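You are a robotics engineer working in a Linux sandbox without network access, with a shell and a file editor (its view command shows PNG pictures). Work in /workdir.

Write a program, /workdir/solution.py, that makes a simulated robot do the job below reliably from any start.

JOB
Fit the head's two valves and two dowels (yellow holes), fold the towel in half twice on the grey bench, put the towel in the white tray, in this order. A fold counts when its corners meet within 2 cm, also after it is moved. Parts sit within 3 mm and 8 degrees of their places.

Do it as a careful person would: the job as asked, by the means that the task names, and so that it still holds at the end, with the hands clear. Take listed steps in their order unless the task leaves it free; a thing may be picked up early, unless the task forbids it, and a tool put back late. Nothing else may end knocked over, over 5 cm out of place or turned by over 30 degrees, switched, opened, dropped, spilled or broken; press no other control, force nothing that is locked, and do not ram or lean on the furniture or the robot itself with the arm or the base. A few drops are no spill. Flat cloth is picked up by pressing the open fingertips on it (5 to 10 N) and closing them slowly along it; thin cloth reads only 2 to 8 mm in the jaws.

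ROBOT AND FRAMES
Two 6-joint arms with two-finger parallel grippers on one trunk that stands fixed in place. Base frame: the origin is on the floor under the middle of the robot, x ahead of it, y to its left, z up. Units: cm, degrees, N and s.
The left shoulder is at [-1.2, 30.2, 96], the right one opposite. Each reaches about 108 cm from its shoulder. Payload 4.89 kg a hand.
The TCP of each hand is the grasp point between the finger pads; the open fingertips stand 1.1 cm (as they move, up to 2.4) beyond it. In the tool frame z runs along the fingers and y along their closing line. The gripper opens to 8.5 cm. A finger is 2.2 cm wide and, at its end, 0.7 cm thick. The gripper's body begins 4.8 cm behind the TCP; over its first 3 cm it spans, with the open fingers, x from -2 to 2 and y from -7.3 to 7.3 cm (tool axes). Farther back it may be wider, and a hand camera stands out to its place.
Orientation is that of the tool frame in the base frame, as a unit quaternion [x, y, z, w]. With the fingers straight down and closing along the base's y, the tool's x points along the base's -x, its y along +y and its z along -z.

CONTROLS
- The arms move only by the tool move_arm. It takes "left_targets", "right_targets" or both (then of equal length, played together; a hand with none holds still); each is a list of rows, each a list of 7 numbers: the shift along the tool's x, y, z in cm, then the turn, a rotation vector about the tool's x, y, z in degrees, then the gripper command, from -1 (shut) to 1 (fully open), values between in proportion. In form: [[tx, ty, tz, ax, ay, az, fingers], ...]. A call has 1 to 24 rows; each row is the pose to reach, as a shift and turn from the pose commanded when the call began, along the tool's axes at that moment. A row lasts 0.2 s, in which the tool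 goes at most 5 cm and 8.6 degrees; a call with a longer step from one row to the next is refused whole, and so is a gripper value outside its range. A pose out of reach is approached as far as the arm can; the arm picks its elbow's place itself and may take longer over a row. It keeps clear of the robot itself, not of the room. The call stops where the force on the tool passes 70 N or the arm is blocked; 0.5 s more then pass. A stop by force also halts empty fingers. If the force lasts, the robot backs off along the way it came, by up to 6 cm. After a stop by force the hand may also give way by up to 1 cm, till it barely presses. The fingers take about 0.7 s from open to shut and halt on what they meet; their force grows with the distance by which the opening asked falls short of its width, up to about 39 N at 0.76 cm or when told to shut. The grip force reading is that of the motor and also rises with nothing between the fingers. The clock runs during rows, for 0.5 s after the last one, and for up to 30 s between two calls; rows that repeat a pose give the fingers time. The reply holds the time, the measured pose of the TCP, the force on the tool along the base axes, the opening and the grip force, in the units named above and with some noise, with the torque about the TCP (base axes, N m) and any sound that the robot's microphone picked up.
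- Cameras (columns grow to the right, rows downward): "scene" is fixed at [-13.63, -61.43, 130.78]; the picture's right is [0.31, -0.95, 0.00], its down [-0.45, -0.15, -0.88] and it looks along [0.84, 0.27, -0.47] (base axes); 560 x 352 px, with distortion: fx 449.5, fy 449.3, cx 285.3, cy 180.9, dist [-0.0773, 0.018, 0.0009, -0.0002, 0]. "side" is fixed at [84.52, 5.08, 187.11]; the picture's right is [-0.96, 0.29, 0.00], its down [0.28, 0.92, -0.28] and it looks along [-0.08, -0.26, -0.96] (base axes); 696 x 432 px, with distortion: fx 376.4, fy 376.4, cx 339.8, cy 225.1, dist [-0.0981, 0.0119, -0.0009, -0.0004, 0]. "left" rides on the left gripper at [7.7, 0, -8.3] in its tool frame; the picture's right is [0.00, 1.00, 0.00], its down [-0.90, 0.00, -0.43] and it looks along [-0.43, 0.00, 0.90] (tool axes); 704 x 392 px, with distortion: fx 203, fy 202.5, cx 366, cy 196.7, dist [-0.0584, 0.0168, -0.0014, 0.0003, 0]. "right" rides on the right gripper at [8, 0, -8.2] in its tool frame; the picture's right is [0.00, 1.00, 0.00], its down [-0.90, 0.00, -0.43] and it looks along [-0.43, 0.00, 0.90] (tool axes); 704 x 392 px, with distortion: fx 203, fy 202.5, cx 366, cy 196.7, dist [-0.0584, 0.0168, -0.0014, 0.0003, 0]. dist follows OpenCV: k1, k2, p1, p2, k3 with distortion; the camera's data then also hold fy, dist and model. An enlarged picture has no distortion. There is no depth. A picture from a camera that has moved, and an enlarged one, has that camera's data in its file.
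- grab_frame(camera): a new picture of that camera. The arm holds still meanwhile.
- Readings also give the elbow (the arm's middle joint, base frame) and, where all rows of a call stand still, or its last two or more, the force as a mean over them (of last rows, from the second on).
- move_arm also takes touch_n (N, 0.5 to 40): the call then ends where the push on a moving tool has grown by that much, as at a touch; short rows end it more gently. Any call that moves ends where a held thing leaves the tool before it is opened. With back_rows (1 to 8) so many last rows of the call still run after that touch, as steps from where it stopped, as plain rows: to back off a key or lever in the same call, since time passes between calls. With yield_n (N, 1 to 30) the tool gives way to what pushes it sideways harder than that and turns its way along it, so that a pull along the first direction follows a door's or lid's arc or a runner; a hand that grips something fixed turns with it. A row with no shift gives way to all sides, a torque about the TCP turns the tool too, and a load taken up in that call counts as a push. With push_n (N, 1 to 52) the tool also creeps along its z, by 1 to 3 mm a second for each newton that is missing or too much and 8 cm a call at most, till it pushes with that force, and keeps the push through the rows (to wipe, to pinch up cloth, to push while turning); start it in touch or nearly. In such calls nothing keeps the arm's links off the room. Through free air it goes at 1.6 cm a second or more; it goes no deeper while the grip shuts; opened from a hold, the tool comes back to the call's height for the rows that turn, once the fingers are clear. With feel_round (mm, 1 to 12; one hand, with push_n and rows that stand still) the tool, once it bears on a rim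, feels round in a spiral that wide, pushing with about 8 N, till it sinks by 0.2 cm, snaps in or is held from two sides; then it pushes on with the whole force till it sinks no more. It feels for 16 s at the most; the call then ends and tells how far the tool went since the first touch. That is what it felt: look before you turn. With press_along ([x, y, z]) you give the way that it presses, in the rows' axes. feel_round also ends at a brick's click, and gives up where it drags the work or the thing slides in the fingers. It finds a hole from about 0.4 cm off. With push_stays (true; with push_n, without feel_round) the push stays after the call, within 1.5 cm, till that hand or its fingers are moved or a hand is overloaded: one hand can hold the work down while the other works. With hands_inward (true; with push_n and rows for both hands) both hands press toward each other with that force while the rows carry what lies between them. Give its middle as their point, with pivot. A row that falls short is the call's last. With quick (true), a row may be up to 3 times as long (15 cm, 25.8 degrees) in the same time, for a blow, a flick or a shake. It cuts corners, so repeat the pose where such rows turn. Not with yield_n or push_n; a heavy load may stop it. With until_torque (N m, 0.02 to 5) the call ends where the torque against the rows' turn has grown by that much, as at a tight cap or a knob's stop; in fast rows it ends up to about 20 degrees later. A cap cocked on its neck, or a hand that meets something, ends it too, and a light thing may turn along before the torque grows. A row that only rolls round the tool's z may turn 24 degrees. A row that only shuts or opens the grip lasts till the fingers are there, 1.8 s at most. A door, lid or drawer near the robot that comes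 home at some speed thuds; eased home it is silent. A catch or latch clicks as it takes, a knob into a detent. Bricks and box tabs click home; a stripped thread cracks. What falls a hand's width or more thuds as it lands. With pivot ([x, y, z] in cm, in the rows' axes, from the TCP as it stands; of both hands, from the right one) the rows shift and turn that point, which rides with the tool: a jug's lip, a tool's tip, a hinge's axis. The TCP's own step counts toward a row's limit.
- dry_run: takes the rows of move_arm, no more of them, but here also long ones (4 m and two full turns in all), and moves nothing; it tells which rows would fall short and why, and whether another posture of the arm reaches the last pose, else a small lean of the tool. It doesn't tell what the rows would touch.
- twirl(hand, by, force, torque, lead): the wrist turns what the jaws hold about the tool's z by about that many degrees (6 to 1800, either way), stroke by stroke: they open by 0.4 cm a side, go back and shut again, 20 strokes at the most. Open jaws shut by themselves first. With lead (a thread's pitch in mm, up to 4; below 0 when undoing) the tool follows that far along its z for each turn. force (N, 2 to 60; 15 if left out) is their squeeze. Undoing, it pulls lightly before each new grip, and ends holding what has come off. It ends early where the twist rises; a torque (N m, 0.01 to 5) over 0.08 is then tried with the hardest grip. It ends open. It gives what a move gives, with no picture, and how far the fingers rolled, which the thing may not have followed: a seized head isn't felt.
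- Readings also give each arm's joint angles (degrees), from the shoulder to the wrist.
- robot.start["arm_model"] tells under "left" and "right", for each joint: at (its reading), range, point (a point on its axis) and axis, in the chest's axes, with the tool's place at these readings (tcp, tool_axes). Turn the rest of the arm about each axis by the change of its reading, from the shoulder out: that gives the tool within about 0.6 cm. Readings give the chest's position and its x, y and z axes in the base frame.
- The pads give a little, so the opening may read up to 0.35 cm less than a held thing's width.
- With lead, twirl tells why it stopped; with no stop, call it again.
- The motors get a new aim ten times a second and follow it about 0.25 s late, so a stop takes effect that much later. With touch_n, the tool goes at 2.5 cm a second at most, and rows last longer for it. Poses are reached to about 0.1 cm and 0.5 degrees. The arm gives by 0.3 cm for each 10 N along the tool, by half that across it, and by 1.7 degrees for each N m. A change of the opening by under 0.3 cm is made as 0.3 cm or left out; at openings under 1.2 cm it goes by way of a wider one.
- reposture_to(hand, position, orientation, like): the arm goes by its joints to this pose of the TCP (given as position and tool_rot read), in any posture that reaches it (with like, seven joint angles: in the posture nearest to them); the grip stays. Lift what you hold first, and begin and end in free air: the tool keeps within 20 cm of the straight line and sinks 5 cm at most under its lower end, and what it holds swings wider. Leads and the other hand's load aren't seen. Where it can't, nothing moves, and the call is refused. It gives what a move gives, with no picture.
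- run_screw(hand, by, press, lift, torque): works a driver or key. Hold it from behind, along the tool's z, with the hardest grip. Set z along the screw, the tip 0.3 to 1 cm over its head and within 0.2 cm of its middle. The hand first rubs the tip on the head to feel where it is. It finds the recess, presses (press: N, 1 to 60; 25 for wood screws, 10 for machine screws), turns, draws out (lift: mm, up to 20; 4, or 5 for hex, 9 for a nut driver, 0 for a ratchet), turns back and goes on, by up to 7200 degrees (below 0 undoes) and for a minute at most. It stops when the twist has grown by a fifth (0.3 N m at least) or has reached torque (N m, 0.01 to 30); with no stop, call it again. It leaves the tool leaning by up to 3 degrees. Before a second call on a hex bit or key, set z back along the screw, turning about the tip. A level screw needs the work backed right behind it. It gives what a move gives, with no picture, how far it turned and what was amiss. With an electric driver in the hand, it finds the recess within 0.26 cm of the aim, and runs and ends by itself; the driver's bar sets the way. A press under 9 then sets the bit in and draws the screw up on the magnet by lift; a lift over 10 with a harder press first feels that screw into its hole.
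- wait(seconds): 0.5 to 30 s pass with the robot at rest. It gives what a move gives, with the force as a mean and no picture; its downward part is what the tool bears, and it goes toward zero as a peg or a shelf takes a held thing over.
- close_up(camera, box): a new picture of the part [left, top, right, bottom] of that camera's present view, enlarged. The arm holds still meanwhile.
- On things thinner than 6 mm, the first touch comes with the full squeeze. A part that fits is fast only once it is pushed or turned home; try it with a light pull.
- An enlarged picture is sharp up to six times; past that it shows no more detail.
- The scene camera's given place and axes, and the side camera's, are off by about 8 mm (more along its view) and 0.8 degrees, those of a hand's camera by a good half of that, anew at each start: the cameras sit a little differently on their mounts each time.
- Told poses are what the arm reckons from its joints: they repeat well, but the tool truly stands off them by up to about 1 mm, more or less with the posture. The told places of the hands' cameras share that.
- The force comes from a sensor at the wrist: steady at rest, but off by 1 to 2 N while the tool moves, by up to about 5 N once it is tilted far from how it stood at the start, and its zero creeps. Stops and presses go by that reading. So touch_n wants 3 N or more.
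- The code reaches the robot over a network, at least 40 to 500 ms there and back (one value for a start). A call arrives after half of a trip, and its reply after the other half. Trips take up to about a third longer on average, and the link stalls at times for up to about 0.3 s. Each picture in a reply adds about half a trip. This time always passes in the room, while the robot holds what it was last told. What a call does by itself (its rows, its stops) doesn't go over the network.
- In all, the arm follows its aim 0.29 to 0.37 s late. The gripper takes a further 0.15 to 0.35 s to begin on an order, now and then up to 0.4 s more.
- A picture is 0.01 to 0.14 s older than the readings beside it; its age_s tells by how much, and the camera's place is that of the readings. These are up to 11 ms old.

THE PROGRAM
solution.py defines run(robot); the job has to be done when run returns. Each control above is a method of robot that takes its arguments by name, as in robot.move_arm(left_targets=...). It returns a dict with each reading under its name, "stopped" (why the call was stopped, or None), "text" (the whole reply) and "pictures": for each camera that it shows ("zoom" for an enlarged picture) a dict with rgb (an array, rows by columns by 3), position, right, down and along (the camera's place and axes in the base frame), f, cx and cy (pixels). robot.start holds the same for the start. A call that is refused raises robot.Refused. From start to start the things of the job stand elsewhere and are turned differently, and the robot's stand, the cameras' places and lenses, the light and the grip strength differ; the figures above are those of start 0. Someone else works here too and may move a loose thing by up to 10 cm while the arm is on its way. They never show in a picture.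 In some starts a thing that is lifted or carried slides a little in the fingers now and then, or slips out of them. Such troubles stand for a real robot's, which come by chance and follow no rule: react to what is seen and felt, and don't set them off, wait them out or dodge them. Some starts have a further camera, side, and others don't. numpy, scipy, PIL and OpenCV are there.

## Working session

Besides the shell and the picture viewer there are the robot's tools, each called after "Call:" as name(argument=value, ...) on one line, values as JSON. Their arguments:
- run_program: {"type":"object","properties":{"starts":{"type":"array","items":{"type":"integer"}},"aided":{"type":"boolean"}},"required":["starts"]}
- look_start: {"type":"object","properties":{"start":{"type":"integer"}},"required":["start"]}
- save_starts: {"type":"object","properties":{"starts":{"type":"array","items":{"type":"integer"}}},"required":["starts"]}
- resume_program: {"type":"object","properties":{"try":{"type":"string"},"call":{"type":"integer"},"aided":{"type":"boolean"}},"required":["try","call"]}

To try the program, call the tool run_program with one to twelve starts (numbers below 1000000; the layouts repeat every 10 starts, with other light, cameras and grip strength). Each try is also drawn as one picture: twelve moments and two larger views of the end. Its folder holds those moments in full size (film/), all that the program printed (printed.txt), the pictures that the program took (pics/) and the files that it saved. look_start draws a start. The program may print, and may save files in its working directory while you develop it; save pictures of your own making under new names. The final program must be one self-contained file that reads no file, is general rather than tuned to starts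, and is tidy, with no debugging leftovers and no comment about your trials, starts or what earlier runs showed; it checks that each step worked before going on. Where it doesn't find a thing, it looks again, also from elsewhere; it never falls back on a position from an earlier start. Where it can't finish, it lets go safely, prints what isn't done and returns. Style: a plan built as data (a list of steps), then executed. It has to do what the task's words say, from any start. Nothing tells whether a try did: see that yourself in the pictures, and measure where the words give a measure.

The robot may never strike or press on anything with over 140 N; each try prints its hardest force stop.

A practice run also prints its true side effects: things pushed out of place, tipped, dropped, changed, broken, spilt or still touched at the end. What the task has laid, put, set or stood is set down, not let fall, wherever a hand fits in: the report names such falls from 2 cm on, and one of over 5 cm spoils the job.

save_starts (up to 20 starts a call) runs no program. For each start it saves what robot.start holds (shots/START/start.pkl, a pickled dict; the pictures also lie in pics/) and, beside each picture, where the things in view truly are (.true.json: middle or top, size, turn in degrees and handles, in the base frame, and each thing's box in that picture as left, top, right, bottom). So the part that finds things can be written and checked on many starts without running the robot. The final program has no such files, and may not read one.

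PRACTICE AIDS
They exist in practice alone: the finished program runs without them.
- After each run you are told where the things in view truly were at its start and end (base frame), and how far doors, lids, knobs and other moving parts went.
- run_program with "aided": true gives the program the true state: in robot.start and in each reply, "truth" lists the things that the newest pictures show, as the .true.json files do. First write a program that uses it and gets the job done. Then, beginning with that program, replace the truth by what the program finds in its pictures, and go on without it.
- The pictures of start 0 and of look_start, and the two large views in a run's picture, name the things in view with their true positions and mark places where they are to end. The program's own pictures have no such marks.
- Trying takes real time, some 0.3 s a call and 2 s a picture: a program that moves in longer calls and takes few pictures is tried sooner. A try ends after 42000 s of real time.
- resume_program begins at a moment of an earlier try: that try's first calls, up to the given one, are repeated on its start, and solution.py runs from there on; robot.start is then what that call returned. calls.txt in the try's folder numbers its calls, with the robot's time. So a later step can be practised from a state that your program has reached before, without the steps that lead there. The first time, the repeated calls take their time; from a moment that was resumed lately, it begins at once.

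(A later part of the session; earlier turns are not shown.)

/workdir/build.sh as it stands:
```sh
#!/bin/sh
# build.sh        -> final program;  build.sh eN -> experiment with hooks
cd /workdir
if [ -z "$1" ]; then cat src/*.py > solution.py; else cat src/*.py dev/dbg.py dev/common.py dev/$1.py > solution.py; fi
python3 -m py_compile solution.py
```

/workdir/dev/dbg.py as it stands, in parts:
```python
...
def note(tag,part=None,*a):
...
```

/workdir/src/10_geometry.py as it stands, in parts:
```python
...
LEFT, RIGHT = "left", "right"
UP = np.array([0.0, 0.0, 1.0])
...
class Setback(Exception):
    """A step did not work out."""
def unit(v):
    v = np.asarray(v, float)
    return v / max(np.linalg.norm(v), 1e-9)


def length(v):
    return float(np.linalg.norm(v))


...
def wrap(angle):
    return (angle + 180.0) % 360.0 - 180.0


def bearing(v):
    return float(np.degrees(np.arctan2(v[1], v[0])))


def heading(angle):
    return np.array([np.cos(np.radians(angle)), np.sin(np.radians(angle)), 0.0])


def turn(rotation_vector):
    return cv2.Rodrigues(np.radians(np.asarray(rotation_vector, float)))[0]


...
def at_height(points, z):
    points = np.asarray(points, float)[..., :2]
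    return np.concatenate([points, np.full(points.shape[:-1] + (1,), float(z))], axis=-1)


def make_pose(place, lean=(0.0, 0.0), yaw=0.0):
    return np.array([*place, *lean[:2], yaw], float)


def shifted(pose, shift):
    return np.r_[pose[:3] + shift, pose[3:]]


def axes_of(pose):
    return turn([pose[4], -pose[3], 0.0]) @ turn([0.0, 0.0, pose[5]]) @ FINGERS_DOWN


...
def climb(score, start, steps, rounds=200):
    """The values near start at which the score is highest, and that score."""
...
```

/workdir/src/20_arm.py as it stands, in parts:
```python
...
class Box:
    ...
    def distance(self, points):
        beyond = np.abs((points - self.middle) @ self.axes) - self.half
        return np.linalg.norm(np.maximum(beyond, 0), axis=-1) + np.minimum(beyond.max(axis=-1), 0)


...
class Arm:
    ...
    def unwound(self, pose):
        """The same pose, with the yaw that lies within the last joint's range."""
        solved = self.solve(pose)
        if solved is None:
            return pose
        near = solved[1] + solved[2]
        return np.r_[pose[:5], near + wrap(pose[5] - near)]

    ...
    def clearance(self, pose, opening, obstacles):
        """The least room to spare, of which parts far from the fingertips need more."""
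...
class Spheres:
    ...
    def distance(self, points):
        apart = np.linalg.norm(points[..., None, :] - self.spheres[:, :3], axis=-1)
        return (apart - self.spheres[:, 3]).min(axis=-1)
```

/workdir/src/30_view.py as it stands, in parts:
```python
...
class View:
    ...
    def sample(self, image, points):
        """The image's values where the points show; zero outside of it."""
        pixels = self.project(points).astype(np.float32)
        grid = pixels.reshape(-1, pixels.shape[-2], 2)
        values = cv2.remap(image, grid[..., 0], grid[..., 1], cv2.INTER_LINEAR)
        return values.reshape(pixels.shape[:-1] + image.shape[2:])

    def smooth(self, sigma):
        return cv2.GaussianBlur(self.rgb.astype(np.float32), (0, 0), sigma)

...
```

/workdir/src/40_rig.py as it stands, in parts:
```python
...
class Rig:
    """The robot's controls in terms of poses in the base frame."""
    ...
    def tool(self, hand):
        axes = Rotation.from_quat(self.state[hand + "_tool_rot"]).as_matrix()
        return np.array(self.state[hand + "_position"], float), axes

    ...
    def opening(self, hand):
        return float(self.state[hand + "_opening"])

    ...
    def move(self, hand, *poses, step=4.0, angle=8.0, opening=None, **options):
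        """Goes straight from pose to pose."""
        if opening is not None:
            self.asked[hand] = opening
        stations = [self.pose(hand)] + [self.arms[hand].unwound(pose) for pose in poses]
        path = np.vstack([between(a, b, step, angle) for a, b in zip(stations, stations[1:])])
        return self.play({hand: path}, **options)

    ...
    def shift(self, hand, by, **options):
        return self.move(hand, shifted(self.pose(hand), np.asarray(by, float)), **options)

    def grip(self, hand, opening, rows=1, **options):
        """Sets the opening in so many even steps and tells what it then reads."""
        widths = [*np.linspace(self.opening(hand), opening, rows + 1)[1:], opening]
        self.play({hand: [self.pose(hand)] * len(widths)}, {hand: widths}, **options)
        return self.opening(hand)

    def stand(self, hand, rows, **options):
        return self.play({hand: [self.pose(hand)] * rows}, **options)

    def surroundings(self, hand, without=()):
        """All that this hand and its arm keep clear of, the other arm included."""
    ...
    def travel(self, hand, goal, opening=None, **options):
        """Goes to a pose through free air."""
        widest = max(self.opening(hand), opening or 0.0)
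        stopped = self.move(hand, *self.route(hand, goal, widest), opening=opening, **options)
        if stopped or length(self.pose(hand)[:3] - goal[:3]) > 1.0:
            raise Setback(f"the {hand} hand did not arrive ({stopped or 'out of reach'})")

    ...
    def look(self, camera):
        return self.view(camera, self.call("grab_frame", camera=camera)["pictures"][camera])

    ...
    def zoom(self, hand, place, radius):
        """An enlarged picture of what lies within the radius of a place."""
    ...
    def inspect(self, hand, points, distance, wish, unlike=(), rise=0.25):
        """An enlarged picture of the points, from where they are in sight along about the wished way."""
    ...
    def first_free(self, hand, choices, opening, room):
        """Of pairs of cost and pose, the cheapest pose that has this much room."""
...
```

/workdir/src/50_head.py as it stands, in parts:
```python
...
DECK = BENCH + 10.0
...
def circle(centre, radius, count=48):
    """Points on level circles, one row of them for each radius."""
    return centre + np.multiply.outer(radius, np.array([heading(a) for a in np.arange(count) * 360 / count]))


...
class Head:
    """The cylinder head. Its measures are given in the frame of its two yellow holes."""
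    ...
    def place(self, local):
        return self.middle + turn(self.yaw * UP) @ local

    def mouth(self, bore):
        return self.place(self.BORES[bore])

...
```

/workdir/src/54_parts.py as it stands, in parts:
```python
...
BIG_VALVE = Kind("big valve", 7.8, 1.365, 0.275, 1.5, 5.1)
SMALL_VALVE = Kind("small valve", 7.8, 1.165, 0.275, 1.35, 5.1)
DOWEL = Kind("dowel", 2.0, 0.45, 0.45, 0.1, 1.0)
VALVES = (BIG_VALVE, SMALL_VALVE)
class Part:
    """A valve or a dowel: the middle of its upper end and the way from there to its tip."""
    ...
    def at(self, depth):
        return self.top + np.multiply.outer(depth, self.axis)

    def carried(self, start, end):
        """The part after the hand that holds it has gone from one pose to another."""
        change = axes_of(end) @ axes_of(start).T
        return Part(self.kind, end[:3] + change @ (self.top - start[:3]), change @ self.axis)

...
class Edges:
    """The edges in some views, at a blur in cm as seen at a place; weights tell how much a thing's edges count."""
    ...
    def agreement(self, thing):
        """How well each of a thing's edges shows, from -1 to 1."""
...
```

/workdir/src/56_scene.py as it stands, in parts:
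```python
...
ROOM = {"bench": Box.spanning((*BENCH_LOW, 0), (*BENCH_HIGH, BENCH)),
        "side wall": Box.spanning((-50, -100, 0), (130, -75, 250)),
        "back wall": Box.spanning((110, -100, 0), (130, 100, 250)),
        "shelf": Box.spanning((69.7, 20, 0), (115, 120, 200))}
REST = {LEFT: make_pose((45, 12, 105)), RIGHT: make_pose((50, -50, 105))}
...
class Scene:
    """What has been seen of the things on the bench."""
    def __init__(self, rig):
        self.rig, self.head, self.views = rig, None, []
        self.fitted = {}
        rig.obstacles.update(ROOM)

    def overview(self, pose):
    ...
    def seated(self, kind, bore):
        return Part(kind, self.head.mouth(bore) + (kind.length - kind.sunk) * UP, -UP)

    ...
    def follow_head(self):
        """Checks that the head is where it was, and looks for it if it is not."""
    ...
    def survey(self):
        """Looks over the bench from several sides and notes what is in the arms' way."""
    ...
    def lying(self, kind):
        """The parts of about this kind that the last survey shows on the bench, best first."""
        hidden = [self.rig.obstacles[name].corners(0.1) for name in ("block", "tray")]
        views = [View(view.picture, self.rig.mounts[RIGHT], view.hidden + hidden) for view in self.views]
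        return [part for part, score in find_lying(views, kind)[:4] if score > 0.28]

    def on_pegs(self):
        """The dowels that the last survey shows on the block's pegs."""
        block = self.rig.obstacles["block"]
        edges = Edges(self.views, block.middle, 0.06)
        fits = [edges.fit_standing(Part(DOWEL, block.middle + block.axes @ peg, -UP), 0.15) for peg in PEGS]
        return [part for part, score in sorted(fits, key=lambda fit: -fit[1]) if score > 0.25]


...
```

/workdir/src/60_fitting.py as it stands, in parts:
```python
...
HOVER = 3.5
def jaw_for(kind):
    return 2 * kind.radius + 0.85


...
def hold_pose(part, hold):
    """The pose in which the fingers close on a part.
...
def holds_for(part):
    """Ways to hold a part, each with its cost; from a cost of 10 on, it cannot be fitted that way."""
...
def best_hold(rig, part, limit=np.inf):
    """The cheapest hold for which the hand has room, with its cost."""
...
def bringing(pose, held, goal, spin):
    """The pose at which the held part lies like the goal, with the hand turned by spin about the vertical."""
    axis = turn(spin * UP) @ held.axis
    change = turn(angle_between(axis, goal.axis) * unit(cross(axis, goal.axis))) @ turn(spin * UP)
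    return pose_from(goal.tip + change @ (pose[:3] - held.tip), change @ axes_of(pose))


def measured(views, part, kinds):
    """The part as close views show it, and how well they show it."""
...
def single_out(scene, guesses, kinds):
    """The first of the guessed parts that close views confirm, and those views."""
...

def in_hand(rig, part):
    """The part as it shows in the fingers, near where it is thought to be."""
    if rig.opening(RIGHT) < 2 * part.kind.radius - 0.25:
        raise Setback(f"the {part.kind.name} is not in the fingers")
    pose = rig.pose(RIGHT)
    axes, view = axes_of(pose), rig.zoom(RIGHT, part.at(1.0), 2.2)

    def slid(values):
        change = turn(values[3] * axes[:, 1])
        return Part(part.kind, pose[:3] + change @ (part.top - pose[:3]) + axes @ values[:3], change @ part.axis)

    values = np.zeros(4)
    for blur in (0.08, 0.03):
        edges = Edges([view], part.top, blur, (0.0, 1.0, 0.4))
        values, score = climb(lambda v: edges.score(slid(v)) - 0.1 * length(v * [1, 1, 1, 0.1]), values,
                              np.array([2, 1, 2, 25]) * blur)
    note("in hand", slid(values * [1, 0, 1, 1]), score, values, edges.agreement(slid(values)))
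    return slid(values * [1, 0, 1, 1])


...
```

View /tmp/m.png

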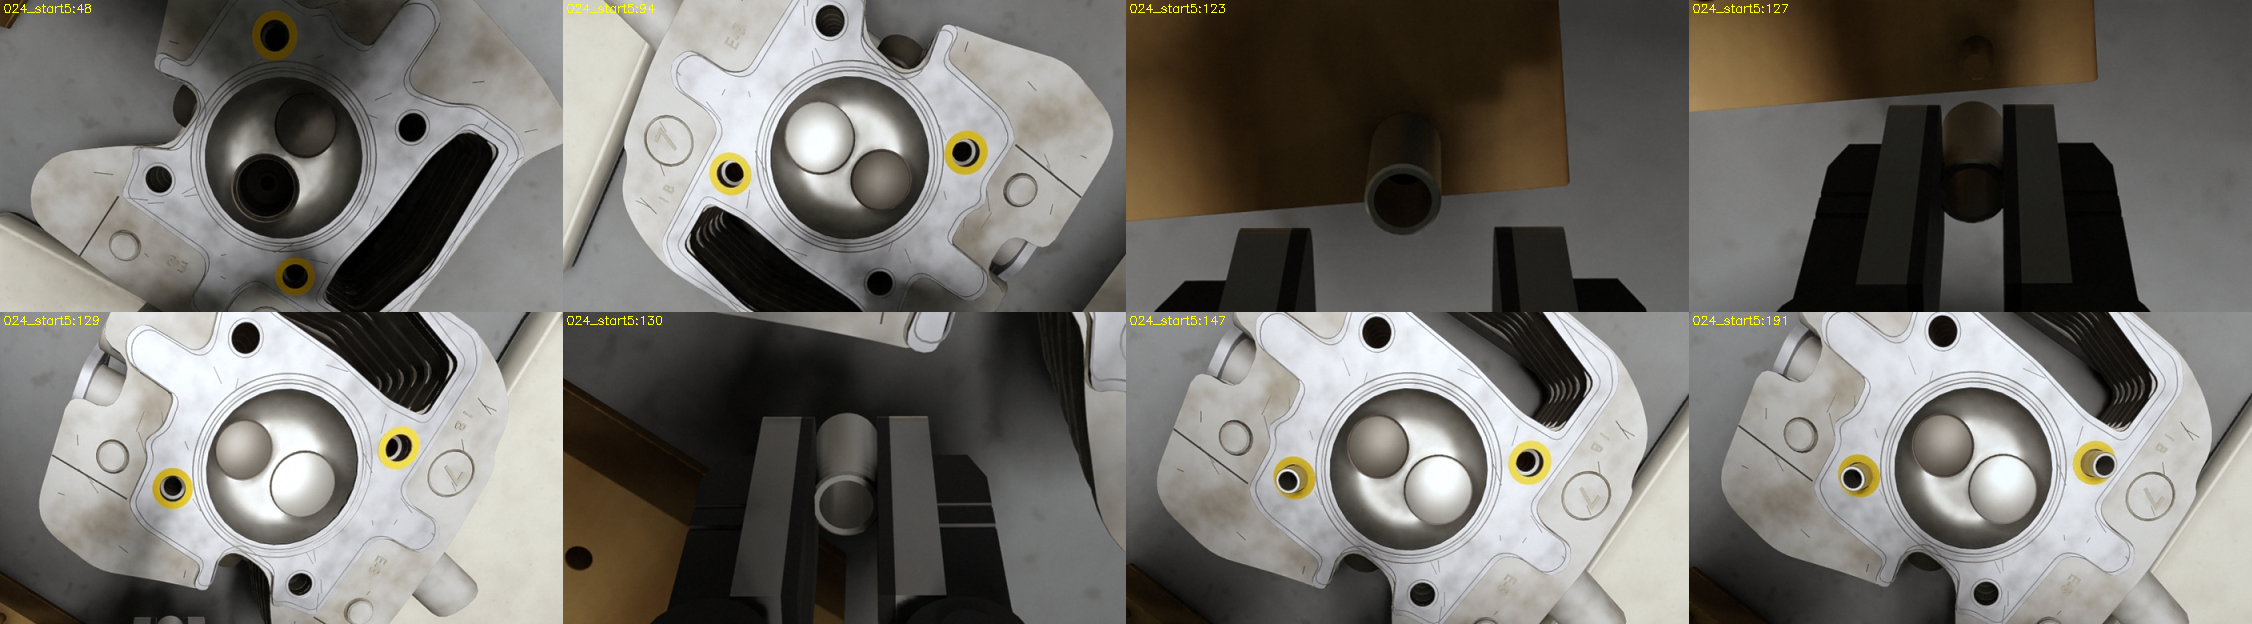

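```bash
cd /workdir && python3 - <<'EOF'
def sub(f,a,b):
    s=open(f).read(); assert a in s,(f,a); open(f,'w').write(s.replace(a,b,1))
sub('src/54_parts.py','0.45, 0.45, 0.1, 1.0)','0.45, 0.45, 0.1, 0.75)')
sub('src/56_scene.py','''        self.fitted = {}
        rig.obstacles.update(ROOM)
''','''        self.fitted, self.in_fingers = {}, None
        rig.obstacles.update(ROOM)

    def held(self):
        """The part in the right hand, where it is now."""
        return self.in_fingers and self.in_fingers[0].carried(self.in_fingers[1], self.rig.pose(RIGHT))

    def note_held(self, part):
        pose = self.rig.pose(RIGHT)
        self.in_fingers = part and (part, pose)
        spheres = part.spheres() if part else np.zeros((0, 4))
        self.rig.arms[RIGHT].load = np.c_[(spheres[:, :3] - pose[:3]) @ axes_of(pose), spheres[:, 3]]
''')
s=open('src/60_fitting.py').read()
i=s.index('def in_hand(rig, part):')
s=s[:i]+'''def check_held(scene):
    """Makes sure that the part is still in the fingers, and sees whether it has slid in them."""
    rig, part = scene.rig, scene.held()
    if rig.opening(RIGHT) < 2 * part.kind.radius - 0.25:
        raise Setback(f"the {part.kind.name} is not in the fingers")
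    pose = rig.pose(RIGHT)
    axes, view = axes_of(pose), rig.zoom(RIGHT, part.at(1.0), 2.2)

    def slid(values):
        change = turn(10 * values[3] * axes[:, 1])
        return Part(part.kind, pose[:3] + change @ (part.top - pose[:3]) + axes @ values[:3], change @ part.axis)

    values = np.zeros(4)
    for blur in (0.08, 0.03):
        edges = Edges([view], part.top, blur, (0.0, 1.0, 0.4))
        values, score = climb(lambda v: edges.score(slid(v)) - 0.1 * length(v), values, np.full(4, 2 * blur))
    _, unmoved = climb(lambda v: edges.score(slid([*v, 0.0])) - 3.0 * length(v) ** 2, np.zeros(3), np.full(3, 0.04))
    note("in hand", part, score, unmoved, values, edges.agreement(slid(values)))
    if score > unmoved + 0.12:
        scene.note_held(slid(values * [1, 0, 1, 1]))
        note("SLID", scene.held())


def pick(scene, part, views, kinds):
    """Takes a part up. Tells whether it can be fitted as it is held."""
    rig = scene.rig
    cost, hold = best_hold(rig, part)
    note("hold", None, cost, hold)
    if hold is None:
        raise Setback(f"the hand has no room at the {part.kind.name}")
    rig.travel(RIGHT, shifted(hold_pose(part, hold), HOVER * UP), opening=jaw_for(part.kind))
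    view = rig.zoom(RIGHT, part.at(1.5), 1.5 + 0.3 * part.kind.length)
    seen, _ = measured([view, view, *views], part, kinds)
    seen, score = measured([view], seen, [seen.kind])
    note("last", seen, score, seen.top - part.top)
    if score < 0.25 or length(seen.middle - part.middle) > 0.6:
        raise Setback(f"the {part.kind.name} has moved")
    hold = hold._replace(depth=hold.depth + seen.kind.shank - part.kind.shank)
    part = Part(seen.kind, at_height(seen.top + part.top, 2 * seen.top[2]) / 2, part.axis)
    pose = hold_pose(part, hold)
    rig.move(RIGHT, shifted(pose, 2.5 * UP), pose, step=0.4, touch_n=5)
    if length(rig.pose(RIGHT)[:3] - pose[:3]) > 0.3:
        raise Setback(f"something is in the way at the {part.kind.name}")
    if abs(rig.grip(RIGHT, 0.0) - 2 * part.kind.radius) > 0.2:
        rig.grip(RIGHT, jaw_for(part.kind))
        raise Setback(f"the fingers missed the {part.kind.name}")
    pose = rig.pose(RIGHT)
    between_pads = np.eye(3) - np.outer(*[axes_of(pose)[:, 1]] * 2)
    scene.note_held(Part(part.kind, pose[:3] + between_pads @ (part.top - pose[:3]), between_pads @ part.axis))
    rig.shift(RIGHT, HOVER * UP, step=0.4)
    check_held(scene)
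    return cost < 10


def let_go(scene, opening, away):
    scene.rig.grip(RIGHT, opening)
    scene.note_held(None)
    scene.rig.shift(RIGHT, away, step=0.4)


def lay_aside(scene):
    """Lays the held part where, and so that, the hand can take it as it has to for fitting."""
    rig, arm, held = scene.rig, scene.rig.arms[RIGHT], scene.held()
    things = rig.surroundings(RIGHT, ["bench"])
    choices = []
    for x, y, spin in itertools.product(np.arange(66, 102, 3.0), np.arange(-68, -10, 3.0), range(-180, 180, 30)):
        yaw = bearing(held.axis) + spin
        goal = Part.lying(held.kind, [x, y] - held.kind.length / 2 * heading(yaw)[:2], yaw)
        room = min(thing.distance(np.array([goal.top, goal.middle, goal.tip])).min() for thing in things)
        if room > 3.0:
            choices.append((length(goal.middle - held.middle) + 0.05 * abs(spin) - 4 * min(room, 6.0), spin, goal))
    for _, spin, goal in sorted(choices, key=lambda choice: choice[0]):
        poses = [bringing(rig.pose(RIGHT), held, goal, spin)]
        for roll in (-15, 15):
            poses.append(hold_pose(Part.lying(held.kind, goal.top, bearing(goal.axis) + roll), min(holds_for(goal))[1]))
        if all(arm.clearance(arm.unwound(pose), 2.0, things) > 2.0 for pose in poses):
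            rig.travel(RIGHT, shifted(poses[0], HOVER * UP))
            check_held(scene)
            rig.move(RIGHT, bringing(rig.pose(RIGHT), scene.held(), goal, 0.0), step=0.3, touch_n=4)
            note("laid", goal, rig.pose(RIGHT) - poses[0])
            let_go(scene, jaw_for(held.kind), HOVER * UP)
            return goal
    raise Setback(f"there is no free place for the {held.kind.name}")


def upright_over(scene, bore, spin=0.0):
    """The pose at which the held part stands with its tip at the mouth of a bore."""
    held = scene.held()
    goal = Part(held.kind, scene.head.mouth(bore) + held.kind.length * UP, -UP)
    return scene.rig.arms[RIGHT].unwound(bringing(scene.rig.pose(RIGHT), held, goal, spin))


def approach(scene, bore, rise):
    """Brings the held part upright near its bore, with the yellow holes in view."""
    rig = scene.rig
    outward = unit(at_height(scene.head.mouth(bore) - scene.head.middle, 0.0))
    choices = []
    for spin in range(-180, 180, 10):
        pose = upright_over(scene, bore, spin)
        camera_side = unit(at_height(axes_of(pose)[:, 0], 0.0))
        lookout = shifted(pose, rise + 1.5 * UP - 4.5 * camera_side)
        if min(rig.clearance(RIGHT, np.r_[end[:5], end[5] + turned], 1.5, ["head", "pipe", *scene.fitted])
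               for end in (shifted(pose, -2 * UP), lookout) for turned in (-6, 6)) > 1.5:
            wished = 1.0 if scene.held().kind in VALVES else -0.5
            choices.append((abs(camera_side @ outward - wished) + 0.003 * abs(pose[5]), lookout))
    lookout = rig.first_free(RIGHT, choices, 1.0, 1.0)
    rig.travel(RIGHT, lookout)
    scene.follow_head()
    if length(rig.pose(RIGHT)[:3] - lookout[:3]) > 1.0:
        raise Setback("the head has moved")
    check_held(scene)


def insert(scene, bore):
    """Sets the held part into its bore and lets go of it."""
    rig, kind = scene.rig, scene.held().kind
    rise = (scene.head.middle[2] + 2.0 - scene.head.mouth(bore)[2]) * UP
    approach(scene, bore, rise)
    pose = upright_over(scene, bore)
    if rig.move(RIGHT, shifted(pose, rise), step=1.5) or rig.move(RIGHT, shifted(pose, 0.6 * UP), step=0.5, touch_n=4):
        raise Setback(f"the {kind.name} did not get to its bore")
    rig.move(RIGHT, shifted(pose, -0.4 * UP), step=0.12, touch_n=4)
    note("touch", None, rig.pose(RIGHT) - pose, rig.force(RIGHT))
    down = [float(v) for v in -rig.tool(RIGHT)[1][2]]
    enough = pose[2] - min(0.8, 0.45 * kind.sunk)
    for push in ({"push_n": 8, "feel_round": 4}, {"push_n": 8, "feel_round": 6}) if kind in VALVES else (
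            {"push_n": 12, "yield_n": 2}, {"push_n": 20, "feel_round": 2}):
        rig.stand(RIGHT, 10, press_along=down, **push)
        note("felt", None, rig.pose(RIGHT) - pose, rig.force(RIGHT))
        if rig.pose(RIGHT)[2] < enough:
            let_go(scene, 2 * kind.radius + 0.4, -5.0 * axes_of(pose)[:, 2])
            rig.shift(RIGHT, 3.0 * UP)
            return
    rig.move(RIGHT, shifted(pose, rise), step=0.5)
    raise Setback(f"the {kind.name} did not find its bore")


def press_home(scene, kind, bore):
    """Presses on a part with the shut fingertips, harder and harder, till it is down at its place."""
    rig, top = scene.rig, scene.seated(kind, bore).top
    if kind in VALVES:
        top = top + 0.2 * unit(at_height(scene.head.middle - top, 0.0))
    above = make_pose(at_height(top, DECK + 4.5), yaw=wrap(2 * bearing(scene.head.middle - top) + 180) / 2)
    rig.travel(RIGHT, above, opening=0.0)
    rig.move(RIGHT, np.r_[top - 0.5 * UP, above[3:]], step=0.25, touch_n=4)
    note("press touch", None, rig.pose(RIGHT)[2] - top[2], rig.force(RIGHT))
    for force in (6, 12) if kind in VALVES else (12, 25, 38, 50):
        rig.stand(RIGHT, 10, push_n=force, yield_n=2)
        proud = rig.pose(RIGHT)[2] - top[2]
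        note("pressed", None, proud, rig.force(RIGHT))
        if proud < 0.12:
            break
    rig.stand(RIGHT, 6, push_n=3, yield_n=2)
    rig.move(RIGHT, above, step=1.0)
    if abs(proud) > 0.28:
        raise Setback(f"the {kind.name} is not at the height of its place")


def look_at_seat(scene, kind, bore):
    view = scene.rig.inspect(RIGHT, circle(scene.head.middle, 4.5, 4), 22, -UP)
    scene.follow_head()
    part = scene.seated(kind, bore)
    note("seat", part, Edges([view], part.top, 0.04).agreement(part), [
        float(np.median(view.sample(view.smooth(1.0)[..., 1], circle(c, [0.1, 0.2, 0.3]))))
        for c in (scene.seated(BIG_VALVE, "big guide").top, scene.seated(SMALL_VALVE, "small guide").top, scene.head.place(Head.BOLT_HOLES[0]))])


def seat(scene, bore):
    kind = scene.held().kind
    insert(scene, bore)
    look_at_seat(scene, kind, bore)
    press_home(scene, kind, bore)
    scene.fitted[bore] = kind
    look_at_seat(scene, kind, bore)


def fit_valve(scene):
    kinds = [kind for kind in VALVES if kind not in scene.fitted.values()]
    if scene.held():
        guesses = [lay_aside(scene)]
    else:
        scene.survey()
        guesses = scene.lying(kinds[-1])
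    for _ in range(3):
        part, views = single_out(scene, guesses, kinds)
        if pick(scene, part, views, kinds):
            return seat(scene, "big guide" if scene.held().kind == BIG_VALVE else "small guide")
        guesses = [lay_aside(scene), *[guess for guess in guesses if length(guess.middle - part.middle) > 1.5]]
    raise Setback("the valve cannot be held as it has to be")


def fit_dowel(scene):
    if not scene.held():
        scene.survey()
        pick(scene, *single_out(scene, scene.on_pegs(), [DOWEL]), [DOWEL])
    seat(scene, next(bore for bore in ("first hole", "second hole") if bore not in scene.fitted))


def back_off(scene):
    """Gets the right hand clear of the work after a setback."""
    rig, held = scene.rig, scene.held()
    rig.stand(RIGHT, 3)
    if held and rig.opening(RIGHT) < 2 * held.kind.radius - 0.25:
        scene.note_held(None)
    for _ in range(4):
        if rig.clearance(RIGHT, rig.pose(RIGHT), rig.opening(RIGHT), ["side wall"]) < 1.5:
            rig.shift(RIGHT, 2.5 * UP, step=0.5)


'''
open('src/60_fitting.py','w').write(s)
EOF
cat > dev/e20.py <<'EOF'
def run(robot):
    rig=Rig(robot); scene=Scene(rig)
    rig.travel(LEFT,REST[LEFT])
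    for step in (fit_valve,fit_valve,fit_dowel,fit_dowel):
        for k in range(3):
            try:
                note('STEP '+step.__name__); step(scene); break
            except (Setback,robot.Refused) as e:
                print('SETBACK',e); note('SETBACK',str(e)); back_off(scene)
        else: return
    rig.look(RIGHT)
    for b,k in scene.fitted.items(): note('END',scene.seated(k,b))
EOF
./build.sh e20
```

```text
(no output)
```

Call:
run_program(starts=[20,21,22,23,24,26,27,28,29], aided=true)

```text
start 20: the program ran to its end; ended at 444 s after 222 calls; force stops 0; side effects: none; picture: runs/025_start20/film.png
truly, at the start (base frame, cm): scraped cylinder head middle [69.5, -38.2, 78.0], turned -144.0 degrees; big lapped valve middle [66.7, -69.8, 73.8], turned 112.0 degrees; small lapped valve middle [75.7, -69.7, 73.7], turned 166.0 degrees; dowel sleeve middle [63.4, -57.9, 77.6], turned -94.0 degrees; dowel sleeve middle [63.1, -61.3, 77.6], turned -94.0 degrees; towel middle [84.3, -5.0, 74.8], its own corners [[82.3, -8.0, 73.1], [85.6, -15.5, 75.6], [96.4, -8.4, 73.1], [78.0, 8.6, 73.1]], 30% lying open; grey bench top [83.4, -28.8, 73.0], turned -90.0 degrees; white tray top [96.5, -58.4, 73.4], turned -89.0 degrees; valve block middle [68.0, -59.9, 75.2], turned -94.0 degrees
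truly, at the end (base frame, cm): scraped cylinder head middle [69.8, -38.2, 78.0], turned -143.0 degrees; big lapped valve middle [69.3, -38.5, 77.8], turned -33.0 degrees; small lapped valve middle [67.7, -36.0, 77.7], turned -103.0 degrees; dowel sleeve middle [73.0, -38.7, 83.2], turned -67.0 degrees; dowel sleeve middle [64.3, -35.8, 83.4], turned 6.0 degrees; towel middle [84.3, -5.0, 74.8], its own corners [[82.3, -8.0, 73.1], [85.6, -15.5, 75.6], [96.4, -8.4, 73.1], [78.0, 8.6, 73.1]], 30% lying open; grey bench top [83.4, -28.8, 73.0], turned -90.0 degrees; white tray top [96.5, -58.4, 73.4], turned -89.0 degrees; valve block middle [68.0, -59.9, 75.2], turned -94.0 degrees; white tray middle [96.5, -58.4, 74.4], turned -89.0 degrees
SETBACK the small valve did not find its bore

start 21: the program ran to its end; ended at 268 s after 129 calls; force stops 0; side effects: none; picture: runs/025_start21/film.png
truly, at the start (base frame, cm): scraped cylinder head middle [69.0, -43.2, 78.0], turned 30.0 degrees; big lapped valve middle [77.9, -66.5, 73.8], turned 117.0 degrees; small lapped valve middle [64.7, -70.2, 73.7], turned 1.0 degrees; dowel sleeve middle [63.5, -61.9, 77.6], turned -124.0 degrees; dowel sleeve middle [61.6, -64.7, 77.6], turned -124.0 degrees; towel middle [80.6, -11.6, 74.8], its own corners [[75.5, -13.7, 73.1], [86.4, -21.8, 76.5], [88.4, -14.0, 73.1], [75.3, 2.6, 73.1]], 31% lying open; grey bench top [83.5, -28.8, 73.0], turned -90.0 degrees; white tray top [96.6, -51.7, 73.4], turned -88.0 degrees
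truly, at the end (base frame, cm): scraped cylinder head middle [67.6, -44.0, 78.0], turned 24.0 degrees; big lapped valve middle [68.2, -43.8, 77.8], turned 160.0 degrees; small lapped valve middle [64.7, -70.2, 73.7], turned 1.0 degrees; dowel sleeve middle [63.5, -61.9, 77.6], turned -124.0 degrees; dowel sleeve middle [61.6, -64.7, 77.6], turned -124.0 degrees; towel middle [80.6, -11.6, 74.8], its own corners [[75.5, -13.7, 73.1], [86.4, -21.8, 76.5], [88.4, -14.0, 73.1], [75.3, 2.6, 73.1]], 31% lying open; grey bench top [83.5, -28.8, 73.0], turned -90.0 degrees; white tray top [96.6, -51.7, 73.4], turned -88.0 degrees; valve block middle [66.5, -66.1, 75.2], turned -124.0 degrees; white tray middle [96.6, -51.7, 74.4], turned -88.0 degrees
SETBACK the hand has no room at the small valve
SETBACK the part is not where it seemed to be
SETBACK the hand has no room at the small valve

start 22: the program ran to its end; ended at 294 s after 138 calls; force stops 0; side effects: none; picture: runs/025_start22/film.png
truly, at the start (base frame, cm): scraped cylinder head middle [67.6, -44.4, 78.0], turned 116.0 degrees; big lapped valve middle [80.9, -67.0, 73.8], turned -42.0 degrees; small lapped valve middle [57.9, -70.1, 73.4], turned 103.0 degrees; dowel sleeve middle [69.0, -61.5, 77.6], turned -89.0 degrees; dowel sleeve middle [69.1, -64.9, 77.6], turned -89.0 degrees; towel middle [80.0, -12.6, 75.0], its own corners [[78.7, -17.0, 73.1], [86.2, -21.5, 74.8], [89.7, -5.8, 73.1], [68.3, 0.0, 73.1]], 33% lying open; grey bench top [83.4, -28.8, 73.0], turned -90.0 degrees; white tray top [95.7, -53.8, 73.4], turned -90.0 degrees; valve block middle [73.8, -63.1, 75.2], turned -89.0 degrees
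truly, at the end (base frame, cm): scraped cylinder head middle [67.7, -44.4, 78.0], turned 117.0 degrees; big lapped valve middle [80.9, -67.0, 73.8], turned -42.0 degrees; small lapped valve middle [70.2, -42.7, 77.8], turned 142.0 degrees; dowel sleeve middle [69.0, -61.5, 77.6], turned -89.0 degrees; dowel sleeve middle [69.1, -64.9, 77.6], turned -89.0 degrees; towel middle [80.0, -12.6, 75.0], its own corners [[78.7, -17.0, 73.1], [86.2, -21.5, 74.8], [89.7, -5.8, 73.1], [68.3, 0.0, 73.1]], 33% lying open; grey bench top [83.4, -28.8, 73.0], turned -90.0 degrees; white tray top [95.7, -53.8, 73.4], turned -90.0 degrees; valve block middle [73.8, -63.1, 75.2], turned -89.0 degrees; white tray middle [95.7, -53.8, 74.4], turned -90.0 degrees
SETBACK the small valve did not find its bore
SETBACK the hand has no room at the big valve
SETBACK the hand has no room at the big valve
SETBACK the hand has no room at the big valve

start 23: the program ran to its end; ended at 153 s after 71 calls; force stops 0; side effects: valve block is still touched; picture: runs/025_start23/film.png
truly, at the start (base frame, cm): scraped cylinder head middle [72.7, -37.9, 78.0], turned -70.0 degrees; big lapped valve middle [72.6, -72.2, 73.8], turned -55.0 degrees; small lapped valve middle [71.4, -58.5, 73.7], turned 133.0 degrees; dowel sleeve middle [61.5, -53.4, 77.6], turned -90.0 degrees; dowel sleeve middle [61.5, -56.8, 77.6], turned -90.0 degrees; towel middle [77.8, -14.3, 74.7], its own corners [[75.9, -19.8, 73.1], [87.4, -20.1, 76.1], [87.9, -2.1, 73.5], [63.0, -10.3, 73.1]], 34% lying open; grey bench top [83.5, -28.8, 73.0], turned -90.0 degrees; white tray top [95.7, -53.8, 73.4], turned -90.0 degrees; valve block middle [66.3, -55.1, 75.2], turned -90.0 degrees
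truly, at the end (base frame, cm): scraped cylinder head middle [72.7, -37.9, 78.0], turned -70.0 degrees; big lapped valve middle [72.6, -72.2, 73.8], turned -55.0 degrees; small lapped valve middle [71.4, -58.5, 73.7], turned 133.0 degrees; dowel sleeve middle [61.5, -53.4, 77.6], turned -90.0 degrees; dowel sleeve middle [61.5, -56.8, 77.6], turned -90.0 degrees; towel middle [77.8, -14.3, 74.7], its own corners [[75.9, -19.8, 73.1], [87.4, -20.1, 76.1], [87.9, -2.1, 73.5], [63.0, -10.3, 73.1]], 34% lying open; grey bench top [83.5, -28.8, 73.0], turned -90.0 degrees; white tray top [95.7, -53.8, 73.4], turned -90.0 degrees; valve block middle [66.3, -55.1, 75.2], turned -90.0 degrees; white tray middle [95.7, -53.8, 74.4], turned -90.0 degrees
SETBACK the hand has no room at the small valve
SETBACK the hand has no room at the small valve
SETBACK something is in the way at the small valve

start 24: the program ran to its end; ended at 397 s after 215 calls; force stops 0; side effects: none; picture: runs/025_start24/film.png
truly, at the start (base frame, cm): scraped cylinder head middle [68.7, -32.7, 78.0], turned 25.0 degrees; big lapped valve middle [78.5, -69.7, 73.8], turned 129.0 degrees; small lapped valve middle [70.9, -66.8, 73.7], turned -114.0 degrees; dowel sleeve middle [66.5, -54.1, 77.6], turned -72.0 degrees; dowel sleeve middle [67.5, -57.3, 77.6], turned -72.0 degrees; towel middle [80.1, -4.1, 75.0], its own corners [[80.7, -8.8, 73.1], [91.7, -9.0, 76.1], [86.3, 2.3, 73.1], [65.4, 0.1, 73.1]], 32% lying open; grey bench top [83.4, -28.8, 73.0], turned -90.0 degrees; white tray top [96.7, -55.9, 73.4], turned -91.0 degrees
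truly, at the end (base frame, cm): scraped cylinder head middle [73.8, -34.9, 78.0], turned 19.0 degrees; big lapped valve middle [74.3, -34.8, 77.8], turned -119.0 degrees; small lapped valve middle [75.1, -37.6, 77.8], turned -11.0 degrees; dowel sleeve middle [78.3, -38.8, 83.3], turned -17.0 degrees; dowel sleeve middle [70.9, -33.4, 83.2], turned 57.0 degrees; towel middle [80.1, -4.1, 75.0], its own corners [[80.7, -8.8, 73.1], [91.7, -9.0, 76.1], [86.3, 2.3, 73.1], [65.4, 0.1, 73.1]], 32% lying open; grey bench top [83.4, -28.8, 73.0], turned -90.0 degrees; white tray top [96.7, -55.9, 73.4], turned -91.0 degrees; valve block middle [71.6, -54.2, 75.2], turned -73.0 degrees; white tray middle [96.7, -55.9, 74.4], turned -91.0 degrees
SETBACK the dowel did not find its bore
SETBACK the head has moved

start 26: the program ran to its end; ended at 72 s after 40 calls; force stops 0; side effects: clean exhaust is still touched; picture: runs/025_start26/film.png
truly, at the start (base frame, cm): scraped cylinder head middle [70.4, -42.0, 78.0], turned -14.0 degrees; big lapped valve middle [76.3, -59.1, 73.8], turned -70.0 degrees; small lapped valve middle [62.7, -59.8, 73.7], turned 86.0 degrees; dowel sleeve middle [68.7, -65.1, 77.6], turned -93.0 degrees; dowel sleeve middle [68.5, -68.5, 77.6], turned -93.0 degrees; towel middle [76.1, -12.8, 74.9], its own corners [[75.7, -16.2, 73.1], [83.9, -20.7, 75.8], [84.2, -5.9, 73.1], [63.2, -5.2, 73.1]], 29% lying open; grey bench top [83.5, -28.8, 73.0], turned -90.0 degrees; white tray top [94.6, -52.8, 73.4], turned -91.0 degrees
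truly, at the end (base frame, cm): scraped cylinder head middle [73.6, -46.0, 78.0], turned -15.0 degrees; big lapped valve middle [76.3, -59.1, 73.8], turned -70.0 degrees; small lapped valve middle [62.7, -59.9, 77.2], turned 86.0 degrees; dowel sleeve middle [68.7, -65.1, 77.6], turned -93.0 degrees; dowel sleeve middle [68.5, -68.5, 77.6], turned -93.0 degrees; towel middle [76.1, -12.8, 74.9], its own corners [[75.7, -16.2, 73.1], [83.9, -20.7, 75.8], [84.2, -5.9, 73.1], [63.2, -5.2, 73.1]], 29% lying open; grey bench top [83.5, -28.8, 73.0], turned -90.0 degrees; white tray top [94.6, -52.8, 73.4], turned -91.0 degrees; valve block middle [73.4, -67.1, 75.2], turned -93.0 degrees; white tray middle [94.6, -52.8, 74.4], turned -91.0 degrees
SETBACK there is no free place for the small valve
SETBACK there is no free place for the small valve
SETBACK there is no free place for the small valve

start 27: the program ran to its end; ended at 544 s after 233 calls; force stops 0; side effects: none; picture: runs/025_start27/film.png
truly, at the start (base frame, cm): scraped cylinder head middle [69.0, -36.9, 78.0], turned 57.0 degrees; big lapped valve middle [82.4, -61.4, 73.8], turned 4.0 degrees; small lapped valve middle [69.1, -55.0, 73.7], turned -34.0 degrees; dowel sleeve middle [64.0, -64.8, 77.6], turned -79.0 degrees; dowel sleeve middle [64.6, -68.1, 77.6], turned -79.0 degrees; towel middle [85.4, -5.6, 74.7], its own corners [[84.4, -10.0, 73.1], [90.6, -15.5, 75.3], [91.8, -2.9, 73.4], [73.1, 5.1, 73.1]], 33% lying open; grey bench top [83.5, -28.8, 73.0], turned -90.0 degrees; white tray top [97.1, -55.2, 73.4], turned -90.0 degrees; valve block middle [69.0, -65.6, 75.2], turned -79.0 degrees
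truly, at the end (base frame, cm): scraped cylinder head middle [68.4, -36.5, 78.0], turned 56.0 degrees; big lapped valve middle [68.7, -36.1, 77.8], turned -157.0 degrees; small lapped valve middle [71.1, -37.9, 77.7], turned 60.0 degrees; dowel sleeve middle [74.3, -36.9, 83.2], turned -83.0 degrees; dowel sleeve middle [65.2, -37.1, 83.2], turned 98.0 degrees; towel middle [85.4, -5.6, 74.7], its own corners [[84.4, -10.0, 73.1], [90.6, -15.5, 75.3], [91.8, -2.9, 73.4], [73.1, 5.1, 73.1]], 33% lying open; grey bench top [83.5, -28.8, 73.0], turned -90.0 degrees; white tray top [97.1, -55.2, 73.4], turned -90.0 degrees; valve block middle [69.0, -65.6, 75.2], turned -79.0 degrees; white tray middle [97.1, -55.2, 74.4], turned -90.0 degrees
SETBACK the right hand has no clear way to [ 68. -35.  92.]

start 28: the program ran to its end; ended at 268 s after 136 calls; force stops 0; side effects: none; picture: runs/025_start28/film.png
truly, at the start (base frame, cm): scraped cylinder head middle [71.2, -43.4, 78.0], turned -162.0 degrees; big lapped valve middle [63.7, -71.4, 73.8], turned 120.0 degrees; small lapped valve middle [57.3, -61.9, 73.3], turned 70.0 degrees; dowel sleeve middle [71.7, -60.0, 77.6], turned -95.0 degrees; dowel sleeve middle [71.4, -63.4, 77.6], turned -95.0 degrees; towel middle [72.9, -8.4, 74.8], its own corners [[71.3, -12.4, 73.1], [81.4, -16.8, 75.7], [85.6, -1.4, 73.1], [61.6, 1.9, 73.1]], 33% lying open; grey bench top [83.4, -28.8, 73.0], turned -90.0 degrees; white tray top [96.8, -51.6, 73.4], turned -92.0 degrees
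truly, at the end (base frame, cm): scraped cylinder head middle [71.1, -43.1, 78.0], turned -162.0 degrees; big lapped valve middle [70.5, -43.2, 77.8], turned 16.0 degrees; small lapped valve middle [56.9, -63.0, 73.2], turned 83.0 degrees; dowel sleeve middle [71.7, -60.0, 77.6], turned -95.0 degrees; dowel sleeve middle [71.4, -63.4, 77.6], turned -95.0 degrees; towel middle [72.9, -8.4, 74.8], its own corners [[71.3, -12.4, 73.1], [81.4, -16.8, 75.7], [85.6, -1.4, 73.1], [61.6, 1.9, 73.1]], 33% lying open; grey bench top [83.4, -28.8, 73.0], turned -90.0 degrees; white tray top [96.8, -51.6, 73.4], turned -92.0 degrees; valve block middle [76.3, -62.2, 75.2], turned -95.0 degrees; white tray middle [96.8, -51.6, 74.4], turned -92.0 degrees
SETBACK the fingers missed the small valve
SETBACK the fingers missed the small valve
SETBACK the fingers missed the small valve

start 29: the program ran to its end; ended at 228 s after 113 calls; force stops 0; side effects: none; picture: runs/025_start29/film.png
truly, at the start (base frame, cm): scraped cylinder head middle [68.0, -43.0, 78.0], turned 64.0 degrees; big lapped valve middle [67.8, -70.5, 73.8], turned -82.0 degrees; small lapped valve middle [78.0, -64.7, 73.7], turned 173.0 degrees; dowel sleeve middle [64.4, -61.2, 77.6], turned -82.0 degrees; dowel sleeve middle [64.8, -64.6, 77.6], turned -82.0 degrees; towel middle [79.3, -6.9, 74.7], its own corners [[78.3, -9.4, 73.1], [84.6, -16.0, 75.9], [92.5, -3.9, 73.1], [70.6, 5.3, 73.1]], 31% lying open; grey bench top [83.5, -28.8, 73.0], turned -90.0 degrees; white tray top [96.1, -48.6, 73.4], turned -89.0 degrees; valve block middle [69.3, -62.3, 75.2], turned -82.0 degrees
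truly, at the end (base frame, cm): scraped cylinder head middle [68.0, -43.0, 78.0], turned 64.0 degrees; big lapped valve middle [67.8, -70.5, 73.8], turned -82.0 degrees; small lapped valve middle [70.9, -44.0, 77.7], turned 61.0 degrees; dowel sleeve middle [64.4, -61.2, 77.6], turned -82.0 degrees; dowel sleeve middle [64.8, -64.6, 77.6], turned -82.0 degrees; towel middle [79.3, -6.9, 74.7], its own corners [[78.3, -9.4, 73.1], [84.6, -16.0, 75.9], [92.5, -3.9, 73.1], [70.6, 5.3, 73.1]], 31% lying open; grey bench top [83.5, -28.8, 73.0], turned -90.0 degrees; white tray top [96.1, -48.6, 73.4], turned -89.0 degrees; valve block middle [69.3, -62.3, 75.2], turned -82.0 degrees; white tray middle [96.1, -48.6, 74.4], turned -89.0 degrees
SETBACK the hand has no room at the big valve
SETBACK the hand has no room at the big valve
SETBACK the hand has no room at the big valve
```

```bash
cd /workdir; for d in runs/025*; do echo $d; grep -E "SETBACK|END|SLID|hold" $d/log.txt | cut -c1-130; done
```

```text
runs/025_start20
30 47s hold 0.59 Hold(slant=55, swing=0, depth=2.75, side=1)
45 109s SETBACK the small valve did not find its bore
55 127s hold 0.45 Hold(slant=55, swing=0, depth=2.75, side=1)
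100 212s hold 3.18 Hold(slant=55, swing=18, depth=2.9, side=1)
147 304s hold 0.82 Hold(slant=0, swing=180, depth=0.4, side=1)
192 378s hold 0.41 Hold(slant=0, swing=180, depth=0.4, side=1)
222 444s END small valve < small [-0.03, 0.06, 0.16] tilt 0 0 >
222 444s END big valve < big l [0.04, 0.03, 0.06] tilt 0 0 >
222 444s END dowel < dowel [0.02, -0.01, -0.09] tilt 1 0 >
222 444s END dowel < dowel [-0.05, 0.09, 0.11] tilt 0 0 >
runs/025_start21
30 55s hold 0.95 Hold(slant=55, swing=10, depth=2.9, side=1)
40 77s SLID big valve < big l [-0.06, -0.12, -0.13] tilt 0 1 >
80 166s hold inf None
80 166s SETBACK the hand has no room at the small valve
110 232s SETBACK the part is not where it seemed to be
128 266s hold inf None
128 266s SETBACK the hand has no room at the small valve
runs/025_start22
30 51s hold 1.47 Hold(slant=55, swing=26, depth=2.75, side=1)
46 119s SETBACK the small valve did not find its bore
49 125s SLID small valve < small [-0.02, -0.2, -0.34] tilt 89 84 >
56 138s hold 0.45 Hold(slant=55, swing=0, depth=2.75, side=1)
101 224s hold inf None
101 224s SETBACK the hand has no room at the big valve
119 257s hold inf None
119 257s SETBACK the hand has no room at the big valve
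137 292s hold inf None
137 292s SETBACK the hand has no room at the big valve
runs/025_start23
30 57s hold inf None
30 57s SETBACK the hand has no room at the small valve
48 99s hold inf None
48 99s SETBACK the hand has no room at the small valve
66 138s hold 0.67 Hold(slant=55, swing=0, depth=2.75, side=1)
70 152s SETBACK something is in the way at the small valve
runs/025_start24
30 49s hold 0.67 Hold(slant=55, swing=-10, depth=2.75, side=1)
75 136s hold 1.17 Hold(slant=55, swing=18, depth=2.9, side=1)
125 230s hold 0.48 Hold(slant=0, swing=210, depth=0.4, side=1)
140 274s SETBACK the dowel did not find its bore
147 281s SETBACK the head has moved
187 344s hold 0.5 Hold(slant=0, swing=225, depth=0.4, side=1)
215 396s END small valve < small [0.03, 0.01, 0.06] tilt 0 0 >
215 396s END big valve < big l [0.03, 0.12, 0.06] tilt 0 0 >
215 396s END dowel < dowel [-0.02, 0.04, 0.01] tilt 2 0 >
215 396s END dowel < dowel [0.04, -0.03, 0.11] tilt 0 0 >
runs/025_start26
30 48s hold 10.75 Hold(slant=110, swing=0, depth=2.75, side=1)
37 66s SETBACK there is no free place for the small valve
38 68s SETBACK there is no free place for the small valve
39 70s SETBACK there is no free place for the small valve
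runs/025_start27
30 60s hold 1.24 Hold(slant=55, swing=-26, depth=2.75, side=1)
36 74s SETBACK the right hand has no clear way to [ 68. -35.  92.]
46 94s hold 0.34 Hold(slant=55, swing=0, depth=2.75, side=1)
96 215s hold 10.56 Hold(slant=96, swing=0, depth=2.9, side=1)
111 249s hold 0.52 Hold(slant=55, swing=0, depth=2.9, side=1)
156 358s hold 1.18 Hold(slant=16, swing=120, depth=0.20800000000000002, side=1)
202 464s hold 1.53 Hold(slant=24, swing=120, depth=0.11199999999999999, side=1)
233 542s END small valve < small [0.1, 0.09, 0.11] tilt 0 0 >
233 542s END big valve < big l [0.09, 0.11, 0.01] tilt 0 0 >
233 542s END dowel < dowel [0.1, 0.08, 0.06] tilt 2 0 >
233 542s END dowel < dowel [0.14, 0.03, 0.06] tilt 0 0 >
runs/025_start28
30 54s hold 1.32 Hold(slant=55, swing=18, depth=2.9, side=1)
77 155s hold 2.56 Hold(slant=55, swing=34, depth=2.75, side=1)
82 164s SETBACK the fingers missed the small valve
103 206s hold 1.41 Hold(slant=55, swing=26, depth=2.75, side=1)
108 215s SETBACK the fingers missed the small valve
127 252s hold 1.7 Hold(slant=55, swing=34, depth=2.75, side=1)
132 261s SETBACK the fingers missed the small valve
runs/025_start29
30 54s hold 2.49 Hold(slant=55, swing=-18, depth=2.75, side=1)
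76 155s hold inf None
76 155s SETBACK the hand has no room at the big valve
94 190s hold inf None
94 190s SETBACK the hand has no room at the big valve
112 225s hold inf None
112 225s SETBACK the hand has no room at the big valve
```

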